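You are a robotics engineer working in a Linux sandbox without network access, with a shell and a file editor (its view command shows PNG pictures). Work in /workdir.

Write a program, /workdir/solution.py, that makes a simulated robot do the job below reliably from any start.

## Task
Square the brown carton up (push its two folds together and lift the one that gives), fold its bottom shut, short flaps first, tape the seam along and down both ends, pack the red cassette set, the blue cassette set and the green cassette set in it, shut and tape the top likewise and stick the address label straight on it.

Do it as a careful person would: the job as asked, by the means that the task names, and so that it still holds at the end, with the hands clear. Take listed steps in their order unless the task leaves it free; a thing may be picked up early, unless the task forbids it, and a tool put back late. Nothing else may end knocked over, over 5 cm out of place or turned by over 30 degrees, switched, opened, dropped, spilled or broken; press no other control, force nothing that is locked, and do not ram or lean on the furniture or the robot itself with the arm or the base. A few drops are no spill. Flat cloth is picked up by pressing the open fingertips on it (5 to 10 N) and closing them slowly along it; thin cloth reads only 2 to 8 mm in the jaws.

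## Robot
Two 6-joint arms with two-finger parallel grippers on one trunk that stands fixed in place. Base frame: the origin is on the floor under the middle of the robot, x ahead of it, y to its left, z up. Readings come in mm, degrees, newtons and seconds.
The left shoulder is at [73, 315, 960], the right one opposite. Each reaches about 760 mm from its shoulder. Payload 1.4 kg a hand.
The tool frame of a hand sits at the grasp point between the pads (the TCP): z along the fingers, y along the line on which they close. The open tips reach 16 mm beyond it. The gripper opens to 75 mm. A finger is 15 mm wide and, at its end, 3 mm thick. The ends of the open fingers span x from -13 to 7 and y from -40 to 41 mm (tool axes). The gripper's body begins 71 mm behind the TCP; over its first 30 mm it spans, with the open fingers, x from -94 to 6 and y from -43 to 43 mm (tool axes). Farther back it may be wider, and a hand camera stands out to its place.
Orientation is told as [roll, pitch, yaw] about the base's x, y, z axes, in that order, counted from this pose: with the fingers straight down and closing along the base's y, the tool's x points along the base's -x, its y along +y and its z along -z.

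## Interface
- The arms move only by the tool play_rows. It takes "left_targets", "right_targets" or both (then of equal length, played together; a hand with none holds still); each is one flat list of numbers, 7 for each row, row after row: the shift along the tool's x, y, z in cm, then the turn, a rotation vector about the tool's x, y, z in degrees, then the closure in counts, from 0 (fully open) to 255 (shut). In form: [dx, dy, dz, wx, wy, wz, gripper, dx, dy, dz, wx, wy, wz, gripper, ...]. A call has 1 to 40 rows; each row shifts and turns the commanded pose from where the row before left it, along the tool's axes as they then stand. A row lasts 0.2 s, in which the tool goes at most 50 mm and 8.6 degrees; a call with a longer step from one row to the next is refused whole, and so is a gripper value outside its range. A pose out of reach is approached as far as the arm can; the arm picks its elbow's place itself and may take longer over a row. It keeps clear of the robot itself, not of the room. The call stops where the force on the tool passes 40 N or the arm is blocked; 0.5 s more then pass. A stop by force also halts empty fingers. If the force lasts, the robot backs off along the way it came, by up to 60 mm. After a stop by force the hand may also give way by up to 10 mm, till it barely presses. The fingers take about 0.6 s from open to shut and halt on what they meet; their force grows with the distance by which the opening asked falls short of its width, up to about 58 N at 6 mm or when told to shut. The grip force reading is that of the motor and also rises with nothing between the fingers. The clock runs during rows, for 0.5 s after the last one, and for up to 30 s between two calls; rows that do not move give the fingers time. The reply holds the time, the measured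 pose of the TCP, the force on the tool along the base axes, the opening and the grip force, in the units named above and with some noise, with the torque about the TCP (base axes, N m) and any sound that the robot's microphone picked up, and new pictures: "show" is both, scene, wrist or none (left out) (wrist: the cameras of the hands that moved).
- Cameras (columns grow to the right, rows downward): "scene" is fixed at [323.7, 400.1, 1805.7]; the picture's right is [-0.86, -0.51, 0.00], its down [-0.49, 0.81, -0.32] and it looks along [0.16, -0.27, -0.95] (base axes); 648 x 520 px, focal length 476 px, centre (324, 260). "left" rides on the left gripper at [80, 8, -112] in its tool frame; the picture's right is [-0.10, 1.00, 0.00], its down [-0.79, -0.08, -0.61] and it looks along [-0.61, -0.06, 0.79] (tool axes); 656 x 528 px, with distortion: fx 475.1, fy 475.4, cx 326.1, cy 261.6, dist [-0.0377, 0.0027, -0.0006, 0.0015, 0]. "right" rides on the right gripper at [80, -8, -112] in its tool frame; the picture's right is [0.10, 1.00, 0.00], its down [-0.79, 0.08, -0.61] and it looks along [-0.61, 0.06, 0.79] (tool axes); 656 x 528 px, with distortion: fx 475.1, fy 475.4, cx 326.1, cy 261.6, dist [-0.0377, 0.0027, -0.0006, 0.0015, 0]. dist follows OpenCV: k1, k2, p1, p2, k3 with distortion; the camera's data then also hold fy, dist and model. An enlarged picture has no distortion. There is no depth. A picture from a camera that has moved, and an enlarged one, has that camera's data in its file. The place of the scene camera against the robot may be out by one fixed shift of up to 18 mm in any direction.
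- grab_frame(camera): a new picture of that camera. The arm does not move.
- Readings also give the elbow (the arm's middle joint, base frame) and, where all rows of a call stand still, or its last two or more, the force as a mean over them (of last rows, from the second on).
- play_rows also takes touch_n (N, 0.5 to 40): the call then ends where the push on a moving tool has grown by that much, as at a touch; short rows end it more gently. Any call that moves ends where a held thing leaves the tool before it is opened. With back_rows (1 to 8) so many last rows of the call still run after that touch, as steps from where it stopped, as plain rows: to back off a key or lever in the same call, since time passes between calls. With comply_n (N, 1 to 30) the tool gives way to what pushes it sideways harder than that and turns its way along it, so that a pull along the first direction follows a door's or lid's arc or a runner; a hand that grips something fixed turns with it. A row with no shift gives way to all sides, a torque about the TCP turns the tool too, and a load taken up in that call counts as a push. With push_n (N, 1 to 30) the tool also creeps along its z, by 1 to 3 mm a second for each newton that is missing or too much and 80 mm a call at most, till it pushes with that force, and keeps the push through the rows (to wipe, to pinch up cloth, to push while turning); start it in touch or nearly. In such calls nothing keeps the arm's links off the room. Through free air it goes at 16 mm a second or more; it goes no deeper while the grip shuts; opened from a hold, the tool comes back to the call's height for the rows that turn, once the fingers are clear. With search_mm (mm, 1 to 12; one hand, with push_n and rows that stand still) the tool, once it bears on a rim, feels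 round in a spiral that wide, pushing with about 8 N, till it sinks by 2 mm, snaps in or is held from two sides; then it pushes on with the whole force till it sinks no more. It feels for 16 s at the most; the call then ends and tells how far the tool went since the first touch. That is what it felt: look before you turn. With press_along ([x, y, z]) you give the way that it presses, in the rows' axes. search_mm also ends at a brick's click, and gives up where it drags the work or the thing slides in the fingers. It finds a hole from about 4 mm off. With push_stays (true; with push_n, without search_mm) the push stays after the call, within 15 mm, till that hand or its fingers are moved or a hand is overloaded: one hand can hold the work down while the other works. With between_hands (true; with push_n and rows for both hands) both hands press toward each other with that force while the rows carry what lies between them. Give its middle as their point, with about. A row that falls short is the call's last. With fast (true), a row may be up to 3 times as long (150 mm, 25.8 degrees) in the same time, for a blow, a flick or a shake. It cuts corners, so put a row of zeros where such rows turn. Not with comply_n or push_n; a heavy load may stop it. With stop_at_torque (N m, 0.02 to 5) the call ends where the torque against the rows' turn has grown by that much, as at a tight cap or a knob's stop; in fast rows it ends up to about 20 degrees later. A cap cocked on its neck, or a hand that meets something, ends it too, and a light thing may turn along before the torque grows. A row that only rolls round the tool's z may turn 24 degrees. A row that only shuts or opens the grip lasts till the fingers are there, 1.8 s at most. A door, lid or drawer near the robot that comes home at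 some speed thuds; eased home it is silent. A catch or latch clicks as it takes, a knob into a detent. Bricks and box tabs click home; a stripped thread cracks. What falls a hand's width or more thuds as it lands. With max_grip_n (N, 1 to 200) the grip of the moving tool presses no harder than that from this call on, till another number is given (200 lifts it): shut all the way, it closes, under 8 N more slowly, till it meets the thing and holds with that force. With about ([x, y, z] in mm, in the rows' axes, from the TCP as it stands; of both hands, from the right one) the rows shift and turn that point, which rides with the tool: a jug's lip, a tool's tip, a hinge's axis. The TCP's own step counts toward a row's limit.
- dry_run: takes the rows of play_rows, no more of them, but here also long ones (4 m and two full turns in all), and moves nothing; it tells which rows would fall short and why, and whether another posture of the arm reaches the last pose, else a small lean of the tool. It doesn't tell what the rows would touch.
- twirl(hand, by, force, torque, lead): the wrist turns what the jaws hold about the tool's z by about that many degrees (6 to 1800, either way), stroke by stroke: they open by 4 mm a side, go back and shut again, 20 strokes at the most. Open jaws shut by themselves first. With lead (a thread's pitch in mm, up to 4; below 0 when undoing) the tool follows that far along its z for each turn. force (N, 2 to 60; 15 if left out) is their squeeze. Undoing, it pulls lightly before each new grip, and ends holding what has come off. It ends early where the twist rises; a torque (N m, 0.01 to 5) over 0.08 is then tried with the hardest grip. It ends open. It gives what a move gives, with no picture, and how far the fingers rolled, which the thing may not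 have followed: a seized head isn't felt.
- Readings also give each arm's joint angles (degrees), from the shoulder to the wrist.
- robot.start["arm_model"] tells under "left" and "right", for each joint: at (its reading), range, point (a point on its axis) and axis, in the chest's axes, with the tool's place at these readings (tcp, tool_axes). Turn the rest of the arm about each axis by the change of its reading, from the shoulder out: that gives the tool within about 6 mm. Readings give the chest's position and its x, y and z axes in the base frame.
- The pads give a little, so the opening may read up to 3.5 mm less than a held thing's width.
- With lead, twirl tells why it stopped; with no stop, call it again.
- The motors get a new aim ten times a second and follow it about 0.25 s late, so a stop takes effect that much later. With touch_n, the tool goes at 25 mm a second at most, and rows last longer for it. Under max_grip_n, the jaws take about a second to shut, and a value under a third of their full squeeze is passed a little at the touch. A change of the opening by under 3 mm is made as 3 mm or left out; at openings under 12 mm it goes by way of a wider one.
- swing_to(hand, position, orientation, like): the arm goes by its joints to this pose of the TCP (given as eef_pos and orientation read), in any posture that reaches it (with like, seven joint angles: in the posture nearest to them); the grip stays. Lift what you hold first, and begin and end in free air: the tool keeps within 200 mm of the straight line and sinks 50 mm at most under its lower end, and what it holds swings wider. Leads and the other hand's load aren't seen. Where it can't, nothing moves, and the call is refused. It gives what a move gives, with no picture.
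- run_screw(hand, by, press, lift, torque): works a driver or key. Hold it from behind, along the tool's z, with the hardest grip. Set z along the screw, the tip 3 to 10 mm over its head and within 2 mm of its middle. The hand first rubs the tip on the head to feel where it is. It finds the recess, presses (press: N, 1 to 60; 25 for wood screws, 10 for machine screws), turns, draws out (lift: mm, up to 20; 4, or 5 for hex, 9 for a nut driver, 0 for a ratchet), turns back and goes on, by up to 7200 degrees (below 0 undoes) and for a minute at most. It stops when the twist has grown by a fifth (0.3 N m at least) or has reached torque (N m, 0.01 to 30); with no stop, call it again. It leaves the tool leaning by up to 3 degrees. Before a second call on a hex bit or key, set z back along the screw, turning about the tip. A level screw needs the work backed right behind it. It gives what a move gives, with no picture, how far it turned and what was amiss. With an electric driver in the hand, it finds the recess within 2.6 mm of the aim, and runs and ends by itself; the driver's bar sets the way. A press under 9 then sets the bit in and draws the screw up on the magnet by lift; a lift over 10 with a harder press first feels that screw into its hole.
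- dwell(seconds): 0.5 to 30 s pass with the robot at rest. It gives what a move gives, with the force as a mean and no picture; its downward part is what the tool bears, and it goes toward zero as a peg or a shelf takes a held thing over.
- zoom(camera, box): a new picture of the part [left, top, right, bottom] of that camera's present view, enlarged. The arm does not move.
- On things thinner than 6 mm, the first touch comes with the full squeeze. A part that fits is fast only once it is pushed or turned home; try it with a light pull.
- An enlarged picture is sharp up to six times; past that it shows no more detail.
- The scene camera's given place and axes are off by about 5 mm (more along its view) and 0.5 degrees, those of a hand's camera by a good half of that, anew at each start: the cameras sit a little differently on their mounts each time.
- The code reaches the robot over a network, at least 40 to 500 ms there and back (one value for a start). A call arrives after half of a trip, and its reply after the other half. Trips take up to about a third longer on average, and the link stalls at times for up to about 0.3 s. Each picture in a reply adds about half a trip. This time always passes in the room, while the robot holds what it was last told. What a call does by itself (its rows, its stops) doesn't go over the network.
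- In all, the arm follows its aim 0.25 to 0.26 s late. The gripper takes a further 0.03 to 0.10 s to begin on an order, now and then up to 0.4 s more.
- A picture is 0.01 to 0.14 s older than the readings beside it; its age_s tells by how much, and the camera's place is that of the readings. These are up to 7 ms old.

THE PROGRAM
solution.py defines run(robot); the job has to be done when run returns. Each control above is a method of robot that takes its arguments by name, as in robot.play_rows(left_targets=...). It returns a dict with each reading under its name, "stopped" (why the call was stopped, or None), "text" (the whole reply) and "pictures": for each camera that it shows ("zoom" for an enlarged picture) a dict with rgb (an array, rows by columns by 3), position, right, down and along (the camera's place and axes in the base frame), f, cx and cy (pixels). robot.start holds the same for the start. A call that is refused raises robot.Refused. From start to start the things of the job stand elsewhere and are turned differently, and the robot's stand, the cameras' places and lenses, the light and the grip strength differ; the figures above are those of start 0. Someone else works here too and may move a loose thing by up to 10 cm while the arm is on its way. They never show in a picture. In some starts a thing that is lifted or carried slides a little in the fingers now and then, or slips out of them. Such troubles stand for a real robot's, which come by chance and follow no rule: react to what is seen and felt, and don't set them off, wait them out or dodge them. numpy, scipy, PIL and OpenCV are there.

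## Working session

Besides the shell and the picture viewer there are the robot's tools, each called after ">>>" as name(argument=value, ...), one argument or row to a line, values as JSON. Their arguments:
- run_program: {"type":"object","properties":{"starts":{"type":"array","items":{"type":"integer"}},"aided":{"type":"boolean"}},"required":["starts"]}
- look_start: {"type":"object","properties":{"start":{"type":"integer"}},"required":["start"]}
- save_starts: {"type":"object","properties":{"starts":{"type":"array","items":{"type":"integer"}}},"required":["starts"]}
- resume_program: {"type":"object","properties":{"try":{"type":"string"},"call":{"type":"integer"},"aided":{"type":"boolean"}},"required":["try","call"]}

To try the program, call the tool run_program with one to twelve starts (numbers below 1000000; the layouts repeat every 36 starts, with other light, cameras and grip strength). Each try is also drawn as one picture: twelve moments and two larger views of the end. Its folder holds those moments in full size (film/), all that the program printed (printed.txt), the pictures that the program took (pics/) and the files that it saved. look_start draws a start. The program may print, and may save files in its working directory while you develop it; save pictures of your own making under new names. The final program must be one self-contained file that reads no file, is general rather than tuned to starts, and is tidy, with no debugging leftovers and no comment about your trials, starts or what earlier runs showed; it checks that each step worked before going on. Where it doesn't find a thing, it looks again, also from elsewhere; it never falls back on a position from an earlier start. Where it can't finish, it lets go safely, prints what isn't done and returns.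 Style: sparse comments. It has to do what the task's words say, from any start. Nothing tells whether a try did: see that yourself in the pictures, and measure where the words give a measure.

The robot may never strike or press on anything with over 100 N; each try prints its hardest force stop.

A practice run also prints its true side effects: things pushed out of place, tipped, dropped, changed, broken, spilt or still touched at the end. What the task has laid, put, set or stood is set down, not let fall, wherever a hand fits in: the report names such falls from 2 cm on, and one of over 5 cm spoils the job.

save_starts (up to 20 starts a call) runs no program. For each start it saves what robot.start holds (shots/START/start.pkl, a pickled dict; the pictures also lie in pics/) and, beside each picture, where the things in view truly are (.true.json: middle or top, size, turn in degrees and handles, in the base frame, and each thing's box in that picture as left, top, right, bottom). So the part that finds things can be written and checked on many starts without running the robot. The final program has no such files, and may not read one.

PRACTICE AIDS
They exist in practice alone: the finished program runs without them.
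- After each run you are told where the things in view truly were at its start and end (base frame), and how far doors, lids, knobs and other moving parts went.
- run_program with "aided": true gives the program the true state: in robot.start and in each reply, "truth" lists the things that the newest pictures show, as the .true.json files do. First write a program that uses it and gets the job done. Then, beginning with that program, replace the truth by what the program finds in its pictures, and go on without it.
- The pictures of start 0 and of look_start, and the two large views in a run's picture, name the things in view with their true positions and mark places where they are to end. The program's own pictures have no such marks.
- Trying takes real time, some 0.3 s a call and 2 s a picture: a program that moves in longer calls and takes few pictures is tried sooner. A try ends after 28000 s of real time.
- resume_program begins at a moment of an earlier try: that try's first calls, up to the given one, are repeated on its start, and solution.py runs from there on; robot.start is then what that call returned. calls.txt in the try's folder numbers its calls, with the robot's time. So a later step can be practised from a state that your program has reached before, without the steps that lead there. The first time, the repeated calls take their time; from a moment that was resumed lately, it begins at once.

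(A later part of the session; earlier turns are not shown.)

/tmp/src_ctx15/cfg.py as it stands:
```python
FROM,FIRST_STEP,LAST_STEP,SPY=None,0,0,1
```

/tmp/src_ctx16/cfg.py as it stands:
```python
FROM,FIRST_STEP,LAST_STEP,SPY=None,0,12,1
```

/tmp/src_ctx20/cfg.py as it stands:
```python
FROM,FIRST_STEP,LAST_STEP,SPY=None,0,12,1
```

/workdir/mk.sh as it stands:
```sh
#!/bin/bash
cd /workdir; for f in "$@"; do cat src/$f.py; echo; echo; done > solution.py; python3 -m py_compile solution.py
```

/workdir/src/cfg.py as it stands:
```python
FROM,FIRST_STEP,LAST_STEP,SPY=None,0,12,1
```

View /tmp/m.png

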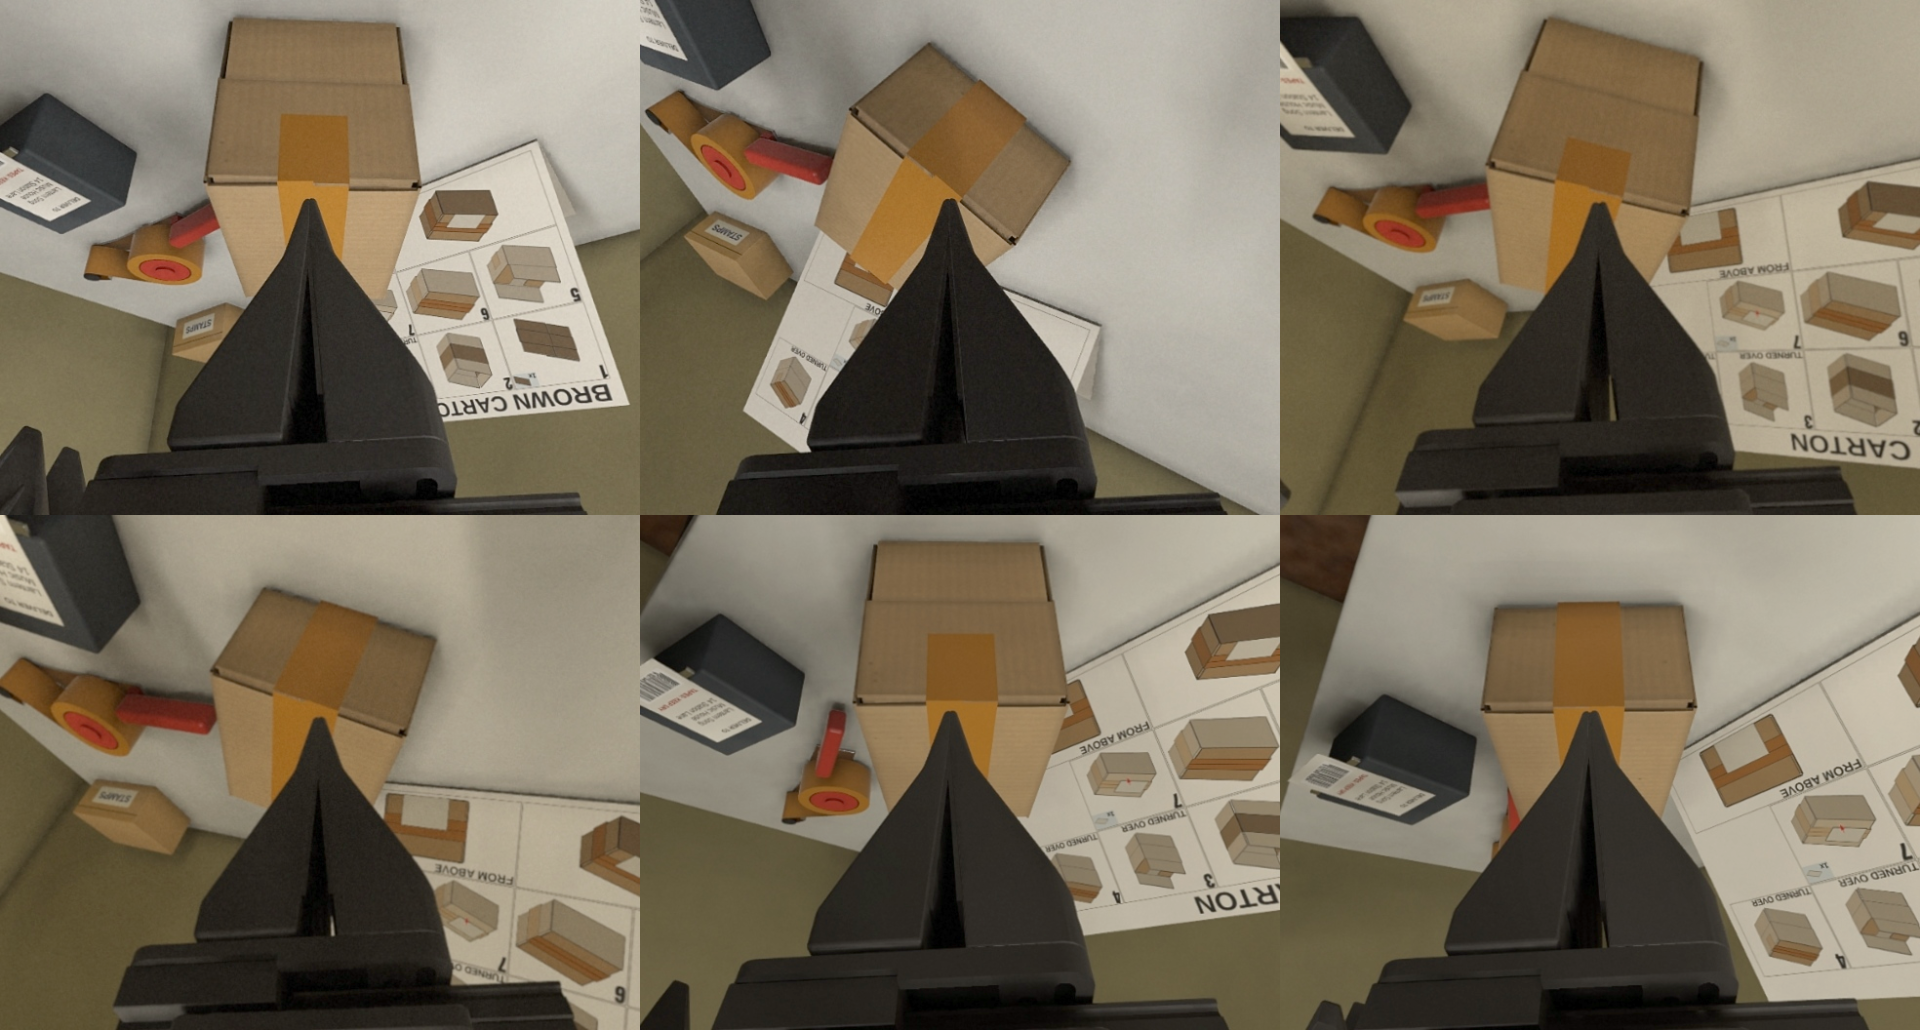

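```bash
cd /workdir && for r in 083_start113 083_start119 084_start122 084_start124 084_start128 084_start130 085_start132 085_start141; do echo == $r; awk '/^>>/{s=$0} /would meet/{print s; print p; print} {p=$0}' runs/$r/log.txt | cut -c1-150 | head -6; done; awk '/^>> 12/{f=1} f' runs/085_start141/log.txt | cut -c1-200 | head -50
```

```text
== 083_start113
>> 0 survey the table
>> 0 survey the table
REACH , approached as far as the arm can: row 18 (row 18: the arm would meet the robot's body; short by 7.0 mm and 7.0 degrees) right_eef_pos: [276.9,
>> 0 survey the table
STOP 80.1 out of reach
REACH , approached as far as the arm can: row 1 (row 1: the arm would meet the robot's body; short by 6.0 mm and 6.0 degrees) right_eef_pos: [276.9, -
== 083_start119
>> 12 stick the label on
label [ 386.8 -280.5  -88.7] None (((450.0 -33.0 840.0) -134.0))
REACH , approached as far as the arm can: row 10 (row 10: the arm would meet the robot's body; short by 4.0 mm and 4.0 degrees) right joints allow a t
>> 12 stick the label on
STOP 1526.0 out of reach
REACH , approached as far as the arm can: row 1 (row 1: the arm would meet the robot's body; short by 7.0 mm and 7.0 degrees) right joints allow a tur
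== 084_start122
>> 7 tape the bottom
      slip [ 5.9 -8.5  3.3] miss [ 7.4 -0.9  0.3] (rip)
REACH , approached as far as the arm can: row 9 (row 9: the arm would meet the other arm; short by 5.0 mm and 1.0 degrees) right_eef_pos: [515.7, -53.
== 084_start124
>> 0 survey the table
>> 0 survey the table
REACH , approached as far as the arm can: row 18 (row 18: the arm would meet the robot's body; short by 7.0 mm and 7.0 degrees) right_eef_pos: [277.6,
>> 0 survey the table
STOP 84.4 out of reach
REACH , approached as far as the arm can: row 1 (row 1: the arm would meet the robot's body; short by 7.0 mm and 6.0 degrees) right_eef_pos: [277.6, -
== 084_start128
>> 0 survey the table
>> 0 survey the table
REACH , approached as far as the arm can: row 17 (row 17: the arm would meet the robot's body; short by 4.0 mm and 3.0 degrees) right_eef_pos: [277.0,
>> 0 survey the table
STOP 100.1 out of reach
REACH , approached as far as the arm can: row 1 (row 1: the arm would meet the robot's body; short by 7.0 mm and 6.0 degrees) right_eef_pos: [277.0, -
== 084_start130
>> 0 survey the table
resync right [-0.1 -1.4  3.  -2.   0.  -0.7]
REACH , approached as far as the arm can: row 18 (row 18: the arm would meet the robot's body; short by 7.0 mm and 7.0 degrees) right_eef_pos: [278.7,
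>> 0 survey the table
STOP 110.3 out of reach
REACH , approached as far as the arm can: row 1 (row 1: the arm would meet the robot's body; short by 6.0 mm and 6.0 degrees) right_eef_pos: [278.7, -
== 085_start132
>> 7 tape the bottom
      slip [ 5.8 -8.   6.1] miss [ 6.9 -2.9  0.8] (rip)
REACH , approached as far as the arm can: row 8 (row 8: the arm would meet the other arm; short by 5.0 mm and 1.0 degrees) right_eef_pos: [483.8, 30.3
== 085_start141
>> 0 survey the table
>> 0 survey the table
REACH , approached as far as the arm can: row 18 (row 18: the arm would meet the robot's body; short by 7.0 mm and 7.0 degrees) right_eef_pos: [277.0,
>> 0 survey the table
STOP 98.9 out of reach
REACH , approached as far as the arm can: row 1 (row 1: the arm would meet the robot's body; short by 6.0 mm and 6.0 degrees) right_eef_pos: [277.0, -
>> 12 stick the label on
label grip (85 30 -1 3) -6.0
label grip (85 30 1 3) -0.6
best 3
carry 3.5 [503.1  -8.8 790. ] [490.3  -1.1 789.2] ([ 0.18 -0.97 -0.18] [ 0.54  0.81 -0.22])
moved? [ 1.7 -2.4 -0.1  0.3] 82.0 1610
span [-2.5 74.4 18. ] [ -1.6 -71.6  27. ]
  #669 squeezed (l (-11 -6 8) (4 7 0) 48.8) (r (2 3 9) (-7 -8 0) 0.0)
span 146.3 147.5
  #670 half (l (-11 -7 7) (5 7 -2) 48.8) (r (1 4 12) (-5 -8 1) 0.0)
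span 146.3 147.0
  #671 carried (l (-14 -8 5) (2 7 0) 48.8) (r (-3 2 2) (-4 -9 3) 0.0)
  lift 1.8 (89.6 88.3)
  seen [502.2  -2.8 789.2] -23.9 89.7 [89.5 89.8 91.  90. ] | W 89.7 Bb:90 Lb:90 Bt:90 Ft:90 Lt:90 Rt:90 ([511.5   0.  790. ]) ((-23.0 90))
best 3
carry 4.1 [502.2  -2.8 789.2] [471.   10.4 789.2] ([-0.03 -0.98 -0.21] [ 0.39  0.89 -0.22])
moved? [ 2.9 -2.  -1.9 -0.3] 73.0 1520
span [-2.6 73.4 19.3] [ -0.1 -71.4  26.5]
  #687 squeezed (l (-2 -5 7) (0 5 -2) 48.5) (r (2 0 4) (-2 -6 -2) 0.0)
span 144.9 145.2
  #688 half (l (-1 -4 11) (2 4 -4) 48.5) (r (-4 1 6) (-2 -4 -1) 0.0)
span 144.9 143.6
  #689 carried (l (1 -4 -2) (-2 7 2) 48.5) (r (-2 1 -2) (-1 -7 4) 0.0)
  lift 0.6 (81.2 46.0)
  seen [472.1  13.  789.2] 6.7 89.9 [89.5 90.1 92.8 93.1] | W 89.7 Bb:90 Fb:90 Lb:90 Bt:90 Ft:90 Lt:90 Rt:90 ([480.   16.5 790. ]) ((7.0 90))
label grip (85 30 1 3) -0.6
label [ 244.4 -206.7  -83.4] [ 244.4 -205.   -83.2] (((252.0 -204.0 815.0) -83.0))
  #709 open tip [ 222.2 -205.4  820. ]  [ -1.9  -9.4 -12.9] 74.8
  #710 raised tip [ 236.9 -210.9  828.8]  [-0.8 -2.  -1.8] 75.0
  #711 pinched tip [ 207.5 -214.9  830.8]  [-1.5 -1.6 -1. ] 0.0
  #712 peeled tip [ 255.1 -210.8  940.4]  [ 0.53  0.19 -0.6 ] 0.0
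label grip (85 30 1 3) -0.5
label [ 244.4 -205.   -83.2] [ 244.4 -205.2  -83.1] (((252.0 -204.0 815.0) -83.0))
  #725 open tip [ 222.  -205.7  819.7]  [ -0.5 -10.3 -11.4] 74.8
  #726 raised tip [ 238.8 -211.3  829. ]  [-1.4 -2.7 -0.8] 75.0
  #727 pinched tip [ 208.4 -216.4  831.2]  [-1.1 -1.2 -0.3] 0.0
  #728 peeled tip [ 255.7 -211.3  940.9]  [ 1.2 -0.4  0. ] 0.0
label grip (85 30 1 3) -0.4
label [ 244.4 -205.2  -83.1] [ 244.4 -204.6  -83.3] (((252.0 -204.0 815.0) -83.0))
  #741 open tip [ 222.1 -204.5  819.8]  [ -1.9  -9.  -11.9] 74.5
  #742 raised tip [ 237.8 -210.4  828.5]  [-1.8 -1.3 -0.6] 74.5
  #743 pinched tip [ 208.1 -215.6  830. ]  [-2.2  0.4  0.6] 0.0
  #744 peeled tip [ 256.2 -210.   940.3]  [-0.65  0.62  0.28] 0.0
label grip (85 30 1 3) -0.6
label [ 244.4 -204.6  -83.3] [ 244.3 -204.5  -83.5] (((252.0 -204.0 815.0) -83.0))
  #757 open tip [ 221.5 -204.4  819.3]  [  1.3  -9.3 -10.5] 74.8
  #758 raised tip [ 240.4 -209.1  829.4]  [-1.7 -2.8 -0.6] 74.8
  #759 pinched tip [ 210.  -213.5  831.4]  [-1.5 -1.8  0.1] 0.0
  #760 peeled tip [ 258.4 -210.3  940.5]  [-0.2  0.6  1. ] 0.0
label grip (85 30 1 3) -0.8
```

```bash
cd /workdir && ls && wc -l src/*.py && cat mk3.sh && ls runs | tail -30
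```

```text
__pycache__
a1.py
an.py
c0.py
c1.py
c10.py
c11.py
c2.py
c3.py
c4.py
c5.py
c6.py
c7.py
c8.py
c9.py
cal1.py
cal13.pkl
cal2.pkl
cal24.pkl
cal7.pkl
cas.py
crop.py
d1.py
d2.py
d3.py
d4.py
dry.pkl
ed.py
ends.sh
ex.py
fake.py
fk.sh
flex.pkl
g1.py
g2.py
g3.py
ih.py
ih2.py
jumps.py
k1.py
l1.py
last.sh
lay.py
layouts.pkl
lays.py
log.sh
log.txt
mk.sh
mk2.sh
mk3.sh
mklay.py
mont.py
pc.py
pics
pv.py
res.py
runs
shots
show.py
solution.py
src
src_ctx13
src_ctx14
src_ctx5
src_ctx7
start0
strip.py
t1.py
t10.py
t11.py
t12.py
t13.py
t132.py
t138.py
t2.py
t3.py
t4.py
t5.py
t6.py
t7.py
t8.py
t9.py
ta.py
ta2.py
ta3.py
tab.py
tables.pkl
tools.py
top.py
vw.py
   108 src/bench.py
    69 src/box.py
   102 src/calib.py
    57 src/cam.py
   359 src/carry.py
     1 src/cfg.py
   102 src/dbg.py
   167 src/erect.py
   123 src/eyes.py
    95 src/find.py
   270 src/flat.py
   158 src/kin.py
   195 src/label.py
    92 src/main.py
   370 src/motion.py
    46 src/pack.py
     1 src/res.py
   134 src/see.py
   160 src/shut.py
   140 src/shut_ctx10.py
    94 src/shut_old.py
    89 src/space.py
   228 src/steps.py
   305 src/tape.py
    24 src/tape_old.py
   149 src/turn.py
    11 src/x0.py
    30 src/x1.py
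     5 src/x10.py
    46 src/x11.py
    11 src/x12.py
    22 src/x13.py
    16 src/x2.py
    23 src/x3.py
    16 src/x4.py
    37 src/x5.py
    50 src/x6.py
    30 src/x7.py
    20 src/x8.py
    22 src/x9.py
    31 src/x_basic.py
     7 src/xspy.py
  4015 total
#!/bin/bash
# mk3.sh LAST_STEP [RUN CKPT [extra part]] : dev build; prints the call to resume from
cd /workdir; P="kin space cam calib box see find motion eyes bench carry flat erect shut tape turn pack label main dbg"
for p in $P; do touch src/$p.py; done
if [ -n "$2" ] && [ "$2" != - ]; then f=$(ls -d /workdir/runs/$2*| head -1)/ck_$3.pkl; n=${FIRST:-$(( ${3//[!0-9]/} + 1 ))}; python3 -c "import pickle;print('resume','$f',pickle.load(open('$f','rb'))['call'])"; echo "FROM,FIRST_STEP,LAST_STEP,SPY='$f',$n,$1,${SPY:-1}" > src/cfg.py
else echo "FROM,FIRST_STEP,LAST_STEP,SPY=None,0,$1,${SPY:-1}" > src/cfg.py; fi
./mk.sh $P cfg $4
083_start115
083_start116
083_start117
083_start118
083_start119
084_start120
084_start121
084_start122
084_start123
084_start124
084_start125
084_start126
084_start127
084_start128
084_start129
084_start130
084_start131
085_start132
085_start133
085_start134
085_start135
085_start136
085_start137
085_start138
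085_start139
085_start140
085_start141
085_start142
085_start143
086_start133
```

```bash
cd /workdir && cat src/tape.py
```

```text
ROLLER = vec(141, -51.5, 0)
GUN_BALLS = np.array([(0, 0, z, 13) for z in (-16, 0, 16)] + [(x, 31.5, 0, 15) for x in (-175, -225, -255, -282)]
                     + [(-106 + 28 * cos(t), 60 + 28 * sin(t), 0, 30) for t in range(0, 360, 45)]
                     + [(-25, 20, 0, 28), (-50, 30, 0, 28), (-145, 70, -20, 12)])
# The tool's pose in the gun's frame, which has its origin in the roller, x toward the nose and y toward the roll.
GUN_GRIP = vec(-178, 31.5, 0), frame(vec(sin(18), 0, -cos(18)), -Y)
GUN_WEIGHT, GUN_MIDDLE = 4.5, vec(-120, 38, -3)
# The roller's way: along the carton, over its top, the handle's tilt, and the push along the carton and up.
DOWN_FAR = [(135, 35, 80, 0, 0), (130, -50, 80, 0, 0)]
UP_FAR = [(116, -50, 80, -5, 0), (116, -36, 80, -5, 1.3), (116, -20, 80, -5, 1.3), (116, -4, 80, -5, 1.3)]
OVER_FAR = [(120, -2, 80, 0, 0), (118, 19, 78, 0, 0), (98, 19, 75, 0, 0), (98, 12, 75, 0, -6), (72, 12, 72, -1.5, -6)]
ALONG = [(x, 12, tilt, -1.5, -6) for x, tilt in ((50, 62), (20, 55), (-10, 50), (-40, 45), (-70, 38), (-97, 35))]
OVER_NEAR = [(-104, 16, 35, 0, 0), (-128, 15, 35, 0, 0), (-128, -17, 32, 0, 0)]
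DOWN_NEAR = [(-116, -17, 32, 5, 0), (-116, -32, 32, 5, -1.3), (-116, -46, 32, 5, -1.3)]
CUT = [(-122, -46, 32, 0, 0), (-124, -46, 50, 0, 0), (-140, -25, 50, 0, 0), (-140, 90, 55, 0, 0)]


def gun_pose(box, along, height, tilt):
    """The gun upright over the seam with its handle raised by tilt."""
    length = box.axes[:, 0]
    return box.at(along, 0, DEPTH / 2 + 1.5 + height), np.column_stack([length, Z, np.cross(length, Z)]) @ rot(Z, -tilt)


def gun_load():
    return np.column_stack([(GUN_BALLS[:, :3] - GUN_GRIP[0]) @ GUN_GRIP[1], GUN_BALLS[:, 3]])


def gun_way(box, way):
    return map(np.array, zip(*(holding(gun_pose(box, *k[:3]), GUN_GRIP) for k in way)))


def taping_plan(a, box, blocks):
    ps, Rs = gun_way(box, DOWN_FAR + OVER_FAR[3:] + ALONG[1::2] + OVER_NEAR[2:] + DOWN_NEAR[2:] + CUT[1:])
    return a.score('right', ps[None], Rs[None], 22, blocks, [box.body(False)], False, gun_load())


def gun_on_table(b):
    return vec(*b.gun[:2], TABLE + 29) + rot(Z, b.gun[2]) @ ROLLER, rot(Z, b.gun[2])


def gun_again(b, views):
    """Where the gun lies now, first sought where it lay."""
    others = b.solids('gun')
    pose = best_fit(lambda k: gun_parts(*k)[:1], [b.gun], (4, 4, 2), views, 'red', [*others, gun_parts(*b.gun)[1]], 4, least=0.6)
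    return find_gun(views, others) if pose is None else pose


def gun_reach(b, blocks):
    """The hand's pose at the lying gun. Far out the fingers lean, and the gun rolls into line with them as it rises.

    Also returns how far the handle has to rise for that, and a score."""
    (p, R), leans = holding(gun_on_table(b), GUN_GRIP), np.arange(0, 45, 4)
    ps, Rs = p + np.outer(sin(leans), Z * 6), rot(heading(b.gun[2]), leans) @ R
    around = b.blocks('gun', 'carton', *ORDER) + blocks
    score = np.minimum(b.a.score('right', ps[:, None] + np.outer((0, 75), Z), repeated(Rs, 2), 52, around, other=False), 8) - leans / 8
    best = np.argmax(score)
    return ps[best], Rs[best], 38 * sin(leans[best]), score[best]


def gun_hindrance(b, box):
    return gun_reach(b, [])[3] - gun_reach(b, [box.body()])[3]


def take_gun(b):
    """Lifts the gun by its handle."""
    a = b.a
    for _ in range(5):
        old, (p, R, *_) = b.gun, gun_reach(b, carton_parts(b.box))
        a.closure['right'] = counts(52)
        a.reach('right', p + Z * 75, R, parts(b))
        pose = gun_again(b, [b.e.hand('right'), b.e.scene(p, 450)])
        note('gun', old, pose)
        b.set_gun(b.search('tape gun', lambda views: gun_again(b, views), p, ['right']) if pose is None else pose)
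        if pose is None or norm(b.gun - old) > 12:
            continue
        p, R, rise, score = gun_reach(b, carton_parts(b.box))
        note('gun reach', rise, score)
        a.move('right', p + Z * 45, R)
        a.move('right', p, speed=12)
        a.settle('right', p, np.zeros(3), 1.5)
        if 17 < a.grip('right', 0, max_grip_n=12) < 27 + rise:
            a.play({'right': [(p + Z * rise * share, R) for share in (0.3, 0.6, 1, 1)]}, max_grip_n=200)
            a.hold('right', gun_load(), GUN_WEIGHT, (GUN_MIDDLE - GUN_GRIP[0]) @ GUN_GRIP[1])
            del b.things['gun'], b.things['gun handle']
            if b.gun_left is not None and norm((b.gun - b.gun_left)[:2]) > 25:
                b.gun_home = b.gun
            b.gun_left = None
            a.play({'right': glide(a.aim['right'], (p + Z * 35, R), 8) + glide((p + Z * 35, R), (p + Z * 70, R), 15)})
            note('gun lifted', a.opening('right'))
            return
        a.grip('right', 52)
        a.move('right', p + Z * 75, R)
    raise Trouble('the tape gun could not be gripped')


def put_gun_back(b):
    """Lays the gun where it belongs; if that is far out, a little nearer."""
    b.gun = b.gun_home
    b.gun = b.gun_home + unit((FOOT['right'] - b.gun) * (1, 1, 0)) * min(gun_reach(b, [])[2], 14)
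    a, (p, R, rise, _) = b.a, gun_reach(b, carton_parts(b.box))
    a.reach('right', p + Z * 60, R, parts(b))
    a.move('right', p + Z * (rise + 8), speed=12)
    a.shift('right', -Z * 6, speed=3)
    a.hold('right', None)
    a.play({'right': [(p + Z * (rise - 1), R)] * 2 + [(p + Z * rise * share, R, counts(52 - 30 * share)) for share in np.linspace(0.9, 0, 8)]})
    a.shift('right', Z * 80)
    b.set_gun(b.gun)
    b.gun_left = b.gun


class Roller:
    """Leads the gun's roller over the carton; slip is where it truly is less where it reads, in the carton's axes."""

    def __init__(self, b):
        self.b, self.slip, self.at = b, np.zeros(3), -GUN_GRIP[0] @ GUN_GRIP[1]

    def pose(self, along, height, tilt, push, lift):
        box = self.b.box
        p, R = holding(gun_pose(box, along, height, tilt), GUN_GRIP)
        return braced('right', p - box.axes @ self.slip, R, box.axes[:, 0] * push + Z * lift, self.at)

    def miss(self, along, height, *_):
        """What the roller lacks of that place, in the carton's axes."""
        box = self.b.box
        return (gun_pose(box, along, height, 0)[0] - self.b.a.point('right', self.at)) @ box.axes - self.slip

    def follow(self, way):
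        """Returns how many lengths of tape were heard to come off the roll."""
        a, stops = self.b.a, [self.b.a.aim['right']] + [self.pose(*k) for k in way]
        if a.play({'right': through(stops, 8, 4, self.at)}):
            raise Blocked('the tape gun is held up')
        gspy(self.b, GUN_GRIP, way[-1]); note('      slip', self.slip, 'miss', self.miss(*way[-1]), a.heard)
        return a.heard.count('rip')

    def press(self, place, axis):
        """Presses on a face, which shows where the roller is along that axis."""
        rips = self.follow([place])
        self.slip[axis] += np.clip(self.miss(*place)[axis], -14, 14)
        return rips + self.follow([place])

    def line_up(self):
        """Lines the roller up with the seam, by the camera of the hand that holds the flaps."""
        b, sides = self.b, np.arange(-60, 60.1, 0.5)
        view, box = b.e.hand('left'), b.box
        turns, spans = np.arange(-8, 8.1, 0.5), np.arange(-20, 96, 2.0)
        lines = box.at(0, 0, DEPTH / 2 + 1.5) + (rot(Z, turns) @ box.axes[:, 0])[:, None] * spans[:, None]
        strips = lines[:, None] + np.outer(sides, box.axes[:, 1])[:, None]
        light, free = (vec(*(view.sample(image, strip) for strip in strips)) for image in (view.tones()[..., 1], view.free))
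        dips = ((ndimage.median_filter(light, (1, 31, 1)) - light) * ndimage.minimum_filter1d(free, 15, 1)).mean(-1)
        turn, side = np.unravel_index(np.argmax(ndimage.uniform_filter1d(dips, 5)), dips.shape)
        note('seam', turns[turn], sides[side], dips.max())
        if dips.max() > 0.12:
            b.set_box(box.but(middle=box.at(0, sides[side], 0), axes=rot(Z, turns[turn]) @ box.axes))
        box, roller = b.box, b.a.point('right', self.at)
        lines = (roller - box.axes[:, 0] * 12 + np.outer(np.arange(-4, 16), Z))[:, None] + np.outer(sides, box.axes[:, 1])
        tape = view.sample(view.mask('tape'), lines).mean(0)
        match = np.convolve(tape, np.r_[[-1] * 16, [1] * 100, [-1] * 16] / 100, 'same')
        note('roller', sides[np.argmax(match)], match.max())
        if match.max() > 0.4:
            self.slip[1] = sides[np.argmax(match)]

    def tape_wall(self, clear, way):
        """Rolls over a wall; if no tape comes, again a little to either side."""
        for side in (0, 7, -14):
            self.slip[1] += side
            self.follow(clear)
            if self.press(way[0], 0) + self.follow(way[1:]):
                return True
            self.follow([(clear[-1][0], *way[-1][1:3], 0, 0)])
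            clear = clear[-1:]
        self.slip[1] += 7
        return False


def hold_shut(b):
    """Presses both long flaps down with the open left hand; returns whether they lie flat."""
    a, box = b.a, b.box
    length, across = box.axes.T[:2]
    side = 0.5 * FLAP * (sin(box.folds[3]) - sin(box.folds[2]))
    heights, widths = vec(135, 105, 90, 75, 64, 56, 51, 50), vec(75, 75, 75, 70, 62, 54, 48, 48)
    tips = np.array([box.at(-20, side * share, h) for share, h in zip(np.clip((heights - 60) / 45, 0, 1), heights)])
    leans = np.array([frame(length * sin(t) - Z * cos(t), across) for t in (40, 45, 35)])
    scores, ps, Rs = tip_plan(a, 'left', tips, leans, b.blocks('carton'), [box.body(False)], 75, other=True)
    score, _, axes = best_path((np.minimum(scores, (8, 7, 3)), ps, Rs))
    note('hold', score, axes[0].T @ box.axes)
    path = tip_path('left', tips, np.outer((0, 0, 3, 7, 10, 11, 12, 12), -Z), axes)
    a.closure['left'] = 0
    a.travel('left', *path[0], parts(b))
    if b.box_moved(['left']):
        return False
    a.play({'left': [(*pose, counts(width)) for pose, width in zip(path, widths) for _ in range(2)]})
    spy(b, 'held')
    note('tips', (a.point('left') - box.middle) @ box.axes)
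    b.set_box(box.but(folds=(90, 90, 90, 90)))
    return a.point('left')[2] < box.middle[2] + DEPTH / 2 + 12


def pressing_plan(a, box, blocks):
    """The shut left hand bears on the top beside the seam, clear of the gun's way."""
    way = OVER_FAR[-1:] + ALONG[::2] + ALONG[-1:] + DOWN_NEAR[-1:] + CUT[1::2]
    right = arm_balls('right', inverse('right', *gun_way(box, way))[0], 22, gun_load())
    leans = hands(bearing(-box.axes[:, 1]) + vec(0, 15, 30, 45, 60), (25, 40, 55), range(-180, 1, 45))
    options = []
    for along in (-20, 20):
        score, ps, Rs = tip_plan(a, 'left', np.array([box.at(along, 57, h) for h in (95, 50)]), leans, blocks, [box.body(False)])
        apart = gap_between(arm_balls('left', inverse('left', ps[:, 1:], Rs[:, 1:])[0], 0), right).min(-1)
        options.append(best_path((np.minimum(np.minimum(score, apart / 2 - 2), 9) - 2 * Rs[:, 0, 2, 2] - 1, ps, Rs)))
    return max(options, key=lambda option: option[0])


def press_top(b):
    a = b.a
    score, ps, Rs = pressing_plan(a, b.box, b.blocks('carton'))
    note('press', score, (ps[1] - b.box.middle) @ b.box.axes, Rs[0].T @ b.box.axes)
    a.closure['left'] = 255
    a.travel('left', ps[0], Rs[0], b.blocks())
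    a.move('left', ps[1] + Z * 8, speed=12)
    a.move('left', *braced('left', ps[1], Rs[1], -Z * 13), speed=4)


def lay_strip(b):
    """Lays one strip up the far wall, along the seam and down the near wall; returns whether all of it was heard."""
    a, roller = b.a, Roller(b)
    a.reach('right', *roller.pose(*DOWN_FAR[0]), parts(b))
    a.level('right')
    if not hold_shut(b):
        return False
    roller.line_up()
    if not roller.tape_wall(DOWN_FAR, UP_FAR):
        roller.follow(DOWN_FAR[::-1])
        return False
    roller.follow(OVER_FAR[:3])
    rips = roller.press(OVER_FAR[3], 2) + roller.follow(OVER_FAR[4:])
    lift_off(a, 'left', b.box)
    press_top(b)
    spy(b, 'pressed')
    rips += roller.follow(ALONG[:-1])
    roller.slip[2] += np.clip(roller.miss(*ALONG[-2])[2], -10, 10)
    for edge in ALONG[-1][0] + roller.miss(*ALONG[-2])[0] - vec(0, 5, 10):
        rips += roller.follow([(edge, *ALONG[-1][1:])])
        if roller.miss(*ALONG[-1])[2] > 6:
            break
    roller.slip[0] -= 9
    whole = roller.tape_wall(OVER_NEAR, DOWN_NEAR)
    roller.follow(CUT)
    return whole and rips >= 6


def lift_off(a, side, box):
    """Takes a hand that presses on the carton's top off it."""
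    p, R = a.pose(side)
    if p[2] < box.middle[2] + DEPTH / 2 + 45:
        a.move(side, p + Z * 10, R, speed=5)
        a.shift(side, Z * 15 - R[:, 2] * 55)


def tape_contrast(view, points, across):
    """How far the picture at the points differs from that beside the strip; nan if they are hidden."""
    rows = points[:, None] + np.outer((-52, -44, -36, -12, -7, 9, 36, 44, 52), across)
    step = vec(-0.5, 1, -0.5) @ view.sample(view.tones(), rows).reshape(-1, 3, 3, 3).mean((0, 2))
    return norm(step) if view.sample(view.free, rows).min() > 0.9 else np.nan


def strip_lies(b):
    """Whether no bare card is seen along the seam or where the strip should end."""
    box = b.box
    length, across = box.axes.T[:2]
    end = box.at(-LENGTH / 2 - 3.5, 0, DEPTH / 2) - np.outer((12, 20, 28), Z)
    hand_view, scene = b.e.look('left', end[1], b.blocks(), bearing(length), 40, 330), b.e.scene(box.middle)
    tops = [box.at(along, 0, DEPTH / 2 + 1.5) + np.outer((-12, 0, 12), length) for along in (-70, 0, 70)]
    seen = [np.fmax(*(tape_contrast(view, points, across) for view in (hand_view, scene))) for points in tops]
    if unit(end[1] - hand_view.p) @ length > 0.5:
        seen.append(tape_contrast(hand_view, end, across))
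    note('contrast', np.multiply(seen, 100))
    return FAKE or not np.any(np.less(seen, 0.05))


def tape(b):
    """Tapes the upper end's seam and puts the gun back."""
    a, blocks = b.a, b.blocks('carton', 'gun')
    for _ in range(4):
        whole = False
        if min(taping_plan(a, b.box, blocks)[0], pressing_plan(a, b.box, blocks)[0], 10 - gun_hindrance(b, b.box)) < 3:
            bring_box(b, b.spot)
        try:
            take_gun(b)
            try:
                whole = lay_strip(b)
            except Blocked:
                a.shift('right', Z * 110)
            note('strip', whole)
            lift_off(a, 'left', b.box)
            a.park('left', b.blocks())
            put_gun_back(b)
        except Slipped:
            a.hold('right', None)
            a.shift('right', Z * 60)
            lift_off(a, 'left', b.box)
            b.set_gun(b.search('tape gun', lambda views: gun_again(b, views), gun_on_table(b)[0]))
        if whole:
            b.see_box((8, 5, 1, 10))
            if strip_lies(b):
                return
        b.see_box((8, 5, 1, 10), [b.box.but(folds=(85, 85, 45, 45))])
    raise Trouble('the seam does not get taped')
```

```bash
cd /workdir && cat src/label.py && cat src/main.py
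```

```text
# The near finger's pad against the label's overhanging edge: how far ahead of and above that edge's place, and the opening.
LIFT = ((4, 1, 75), (5.5, 8, 75), (8.5, 15, 75), (13, 20, 75), (15, 22, 60), (17, 23, 45), (18, 24, 30), (19, 25, 15), (20, 26, 0))
PEEL = np.array([(2, 15), (8, 30), (25, 55), (50, 80), (50, 110)])
SHEET = np.column_stack([Z, X, Y])


def shut_box(x, y, yaw):
    return Carton((x, y, TABLE + 50), yaw, folds=[90] * 4, under=[90] * 4)


def label_grip(label, bend, skew, flip, spare):
    """The near finger comes down spare short of the label's overhanging end and turns it up; the far one then closes on it.

    Returns the hand's path, and where the peeled label's middle and axes will be in its frame."""
    u, v = heading(label[2]), heading(label[2] + 90)
    R = rot(u, -bend) @ frame(v * cos(skew) - u * sin(skew), Z * flip)
    axes, shallow = R.T @ rot(u, -bend - 2) @ rot(Z, label[2]), max(0, 22 - 75 * cos(bend))
    edge = vec(*label[:2], TABLE + 75) - v * LABEL[1] / 2 - R[:, 2] * shallow
    path = [(edge + v * ahead + Z * up + R[:, 1] * flip * width / 2, R, counts(width)) for ahead, up, width in ((-spare, 0, 75), *LIFT)]
    return path, (axes[:, 1] * (LABEL[1] / 2 + shallow - 9), axes)


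def peeling(label, pose):
    return [(pose[0] + heading(label[2] + 90) * ahead + Z * up, pose[1]) for ahead, up in PEEL]


def peeling_score(b, grip):
    path = label_grip(b.label, *grip)[0]
    (p, R, _), around = path[0], b.blocks('feeder', 'carton')
    stages = (75, [p + Z * 45, p, path[1][0]]), (15, [pose[0] for pose in path[-2:] + peeling(b.label, path[-1])[1::2]])
    return min(b.a.score('right', np.array([ps]), repeated(R[None], len(ps)), width, around, [b.things['feeder']], False)[0] for width, ps in stages)


def laying_plan(a, box, held, blocks):
    """The label's free end meets the top first; the hand then sinks round it and draws back from under it.

    Returns the score, the hand's poses and the place where the label comes to lie."""
    (middle, axes), options = held, []
    free = (middle - TIP) @ axes[:, 1] + LABEL[1] / 2
    root = middle + axes[:, 1] * (LABEL[1] / 2 - free)
    for turn, side, tilt in itertools.product((-90, 90), (-24, 24), (40, 45, 50)):
        lying_axes, place = box.axes @ rot(Z, turn), box.at(0, side, DEPTH / 2 + 1.5)
        arc = [(free * cos(t) - 0.08 * (tilt - t), free * sin(t)) for t in np.linspace(tilt, 5, 9)]
        way = [np.add(arc[0], (0, 28)), *arc, np.add(arc[-1], (30, 6)), np.add(arc[-1], (60, 36))]
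        R = lying_axes @ rot(X, -tilt) @ axes.T
        ps = np.array([place + lying_axes[:, 1] * (LABEL[1] / 2 - back) + Z * up - R @ root for back, up in way])
        score = a.score('right', ps[None], repeated(R[None], len(ps)), 10, blocks, [box.body(False)], False)[0]
        options.append((min(score, 8) - (tilt - 40) / 5, [(p, R) for p in ps], (place, lying_axes)))
    return max(options, key=lambda option: option[0])


def label_again(b, views):
    others = b.solids('feeder')
    pose = best_fit(lambda k: [label_sheet(*k)], [b.label], (4, 4, 2), views, 'paper', others, 4, least=0.7)
    return find_label(views, b.table, others) if pose is None else pose


def best_label_grip(b, box):
    """A grip that peels the label and can lay it on the carton, and its score."""
    grips = sorted(itertools.product((66, 72, 77, 81, 85), (0, -15, 15, -30, 30), (1, -1), (10, 3)), key=lambda g: g[0] + abs(g[1]) / 3 - 3 * g[3])
    layable = lambda grip: laying_plan(b.a, box, label_grip(b.label, *grip)[1], b.blocks('carton'))[0]
    grip, score = first_good(grips, (lambda grip: peeling_score(b, grip), layable), 6)
    note('label grip', grip, score)
    return grip, score


def peel_label(b):
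    """Peels the label off its feeder; returns where it should be in the hand's frame."""
    a, sure = b.a, False
    for _ in range(6):
        old, grip = b.label, best_label_grip(b, b.box)[0]
        p, R, a.closure['right'] = label_grip(old, *grip)[0][0]
        a.reach('right', p + Z * 45, R, b.blocks())
        a.level('right')
        pose = label_again(b, [b.e.hand('right'), b.e.scene(p, 380)])
        note('label', old, pose, [(t['centre'], t['yaw']) for t in thing('address label')])
        if pose is None and not sure:
            b.set_label(b.search('label', lambda views: label_again(b, views), p, ['right']))
            sure = True
            continue
        b.set_label(old if pose is None else pose)
        sure = False
        if norm(b.label - old) > 10:
            continue
        path, held = label_grip(b.label, *grip)
        a.move('right', *path[0][:2], speed=8)
        a.settle('right', path[0][0], np.zeros(3))
        path = [(p + a.aim['right'][0] - path[0][0], R, closure) for p, R, closure in path]
        lspy(b, 'open')
        a.play({'right': [pose for pose in path[1:5] for _ in range(3)]})
        lspy(b, 'raised')
        a.play({'right': [pose for pose in path[5:] for _ in range(3)] + path[-1:] * 4}, max_grip_n=25)
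        lspy(b, 'pinched')
        a.play({'right': through([a.aim['right'], *peeling(b.label, a.aim['right'])], 6)})
        lspy(b, 'peeled')
        a.shift('right', Y * 90 + Z * 20)
        if FAKE or best_fit(lambda k: [label_sheet(*k)], [b.label], (3, 3, 2), [b.e.scene(path[0][0], 380)], 'paper', (), 4, least=0.7) is None:
            return held
    raise Trouble('the label does not come off its feeder')


def label_in_hand(b, held, views):
    """Where the views show the label in the hand's frame, or None."""
    p, R = b.a.pose('right')
    moved = lambda k: (held[0] + held[1] @ k[:3], held[1] @ from_rotvec(k[3:]))
    shape = lambda k: [Block(p + R @ moved(k)[0], R @ moved(k)[1] @ SHEET, (0.2, *LABEL))]
    k = best_fit(shape, [np.zeros(6)], (4, 5, 3, 4, 2, 3), views, 'paper', (), 4, least=0.6)
    note('in hand', k, SUPPORT[0], None if k is None else shape(k)[0].middle, [(t['centre'], t['yaw'], t['tilt']) for t in thing('address label')])
    return None if k is None else moved(k)


def lay_label(b):
    """Sticks the held label on the carton's top."""
    a, held = b.a, b.label_held
    for attempt in range(4):
        score, poses, place = laying_plan(a, b.box, held, b.blocks('carton'))
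        note('lay', score, poses[0][0], poses[0][1][:, 2])
        corners = held[0] + np.array(list(itertools.product((-30, 30), (0, 48), (0,)))) @ held[1].T
        a.hold('right', np.column_stack([corners, np.full(4, 12)]))
        a.reach('right', *poses[0], b.blocks())
        a.level('right')
        old, views = b.box, b.views(place[0] + Z * 30, ['left'], ((25, 55, 330), (0, 70, 380))[attempt % 2], 340)
        a.hold('right', None)
        found = b.find_box(views, [old], (5, 3, 0.3, 0.1))
        b.set_box(b.see_box((5, 3, 0.3, 0.1)) if found is None else found[0])
        if norm(b.box.middle - old.middle) > 12 or b.box.axes[:, 0] @ old.axes[:, 0] < cos(6):
            continue
        seen = label_in_hand(b, held, views)
        if seen is not None or attempt:
            held = seen or held
            break
    a.park('left', b.blocks())
    score, poses, place = laying_plan(a, b.box, held, b.blocks('carton'))
    a.move('right', *poses[0])
    a.level('right')
    lspy(b, 'hover')
    b.label_held, b.label_laid = None, place
    a.play({'right': through(poses[:-2], 4)})
    lspy(b, 'down')
    a.grip('right', 10)
    a.play({'right': glide(*poses[-3:-1], 3) + glide(*poses[-2:], 8)})
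    lspy(b, 'laid')


def press_label(b, place):
    """Dabs the label down with the shut right hand."""
    a, (middle, axes) = b.a, place
    spots = [middle + axes @ vec(x * (-1) ** i, y, 0) for i, y in enumerate((48, 24, 0, -24, -48)) for x in (-27, 0, 27)]
    leans, tips = hands(range(-30, 61, 30), (10, 25, 35), (0, -45, 45)), np.array([spots[0] + Z * 25, *spots, spots[-1] + Z * 50])
    scores, _, Rs = tip_plan(a, 'right', tips, leans, b.blocks('carton'), [b.box.body(False)], other=True)
    R = Rs[np.argmax(np.minimum(scores, 9) - Rs[:, 0, 2, 2]), 0]
    a.closure['right'] = 255
    a.reach('right', tips[0] - R @ TIP, R, b.blocks())
    path = []
    for spot in spots:
        over, on = (spot + Z * 9 - R @ TIP, R), braced('right', spot - Z * 2 - R @ TIP, R, -Z * 7)
        path += [over, over, *glide(over, on, 5), on, on, over, over]
    a.play({'right': path})
    a.shift('right', Z * 50)


def label_askew(b, place):
    """By how many degrees the label lies askew on the carton; None if it is not to be seen there."""
    views = b.views(place[0], ['left'], (0, 70, 380), 340)
    found = b.find_box(views, [b.box], (3, 2, 0.3, 0.1))
    box = b.box if found is None else found[0]
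    guess = *place[0][:2], bearing(place[1][:, 0])
    pose = best_fit(lambda k: [label_sheet(*k, place[0][2] - TABLE)], [guess], (8, 8, 5), views, 'paper', (), 4, least=0.7)
    note('label lies', pose, guess, SUPPORT[0], box.middle, bearing(box.axes[:, 0]), [(t['centre'], t['yaw'], t['tilt']) for t in thing('address label')])
    return None if pose is None else abs(wrap(pose[2] - bearing(box.axes[:, 0]), 90))


def present_box(b):
    """Moves the carton if the label cannot be laid on it where it stands."""
    a, blocks = b.a, b.blocks('carton')
    if best_label_grip(b, b.box)[1] < 2:
        held = label_grip(b.label, *best_label_grip(b, shut_box(*b.turning))[0])[1]
        layable = lambda box: laying_plan(a, box, held, blocks)[0]
        spots = (shut_box(*place) for place in np.linspace(place_of(b.box), b.turning + (20, -20, 20), 7))
        bring_box(b, first_good(spots, (layable, lambda box: carrying_plan(a, box, place_of(box), 0, blocks)[0]), 7)[0], lambda box: layable(box) > 5)


def stick_label(b):
    a = b.a
    if b.label_laid is None:
        if b.label_held is None:
            present_box(b)
            a.park('left', b.blocks())
            b.label_held = peel_label(b)
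        lay_label(b)
    press_label(b, b.label_laid)
    a.park('right', b.blocks())
    askew = label_askew(b, b.label_laid)
    if askew is None or askew > 8:
        raise Trouble('the label does not lie straight on the carton')
def work_spot(b, height, under):
    """Where the standing carton is best folded and taped."""
    a, blocks = b.a, b.blocks('carton', *ORDER)
    places = sorted(itertools.product(range(410, 561, 15), range(-150, 101, 20), range(-55, -14, 5)),
                    key=lambda p: norm(vec(p[0] - 485, p[1] + 50, (p[2] + 40) * 4)))

    def room(box):
        rim = outline(Block((*box.middle[:2], TABLE + 30), box.axes, box.body().size))
        return min(inside(b.table, rim).min() - 10, gap(rim, blocks[1:]) - 25)

    spot, score = first_good((Carton((x, y, TABLE + height), yaw, under=[under] * 4) for x, y, yaw in places),
                             (room, lambda box: 9 - gun_hindrance(b, box), lambda box: taping_plan(a, box, b.blocks('carton', 'gun', *ORDER))[0],
                              lambda box: first_plan(a, box, blocks)[0] + 4,
                              lambda box: straddle_plan(a, box, blocks)[0] + 1, lambda box: pressing_plan(a, box, blocks)[0] + 1,
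                              lambda box: squaring_plan(a, tube_track(box.but(shear=76), box, 140, box), blocks)[0] + 3 if under == 0 else 8), 8)
    note('spot', score, place_of(spot))
    return spot


def find_things(b):
    b.take_stock()
    b.spot, b.turning = work_spot(b, 119, 0), turning_place(b)
    b.standing = standing_place(b)
    b.opening = opening_place(b)


def shut_top(b):
    b.spot = work_spot(b, 50, 90)
    shut(b)


STEPS = (('survey the table', Bench.get_bearings), ('find the things', find_things), ('make room', make_room),
         ('open the carton', open_carton), ('stand it up', stand_up), ('square it', square), ('fold the bottom shut', shut),
         ('tape the bottom', tape), ('turn it over', turn_over), ('pack it', pack), ('fold the top shut', shut_top),
         ('tape the top', tape), ('stick the label on', stick_label))


def let_go(b):
    """Sets down what the hands hold, except the label, takes them off the carton and parks them."""
    a = b.a
    sides = SIDES if b.label_held is None else ['left']
    for side in sides:
        if side == 'right' and a.weight[side] is not None:
            a.shift(side, Z * 60)
            put_gun_back(b)
        if a.load[side] is not None:
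            a.feel(side, -Z, 220)
            a.hold(side, None)
        a.move(side, *a.pose(side))
        if a.point(side)[2] < TABLE + 250:
            a.grip(side, min(75, a.opening(side) + 12))
            a.shift(side, Z * 20 - a.aim[side][1][:, 2] * 60, speed=12)
    for side in sides:
        a.park(side, b.blocks())


def look_again(b):
    if b.opening is None:
        return
    if is_lying(b.box):
        see_lying(b, b.box.shear, 2, 30, 60)
    else:
        see_flaps(b)
    glance(b)


def attempt(b, *actions):
    """Does the actions in turn; returns what went wrong, or None."""
    try:
        for action in actions:
            action(b)
    except (Trouble, b.a.robot.Refused) as trouble:
        note('TROUBLE', repr(trouble), ' '.join(f.name for f in traceback.extract_tb(trouble.__traceback__)[1:]))
        return trouble
    return None


def run(robot):
    b = Bench(robot)
    for i, (_, step) in enumerate(STEPS):
        trouble = attempt(b, step)
        for last in (False, False, True):
            if trouble is None:
                break
            if last or isinstance(trouble, Slipped):
                b.label_held = None
            attempt(b, let_go)
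            if last:
                print(f'Stopped because {trouble}. Not done: ' + '; '.join(name for name, _ in STEPS[i:]))
                return
            trouble = attempt(b, look_again, step)
    print('The carton is packed, taped and labelled.')
```

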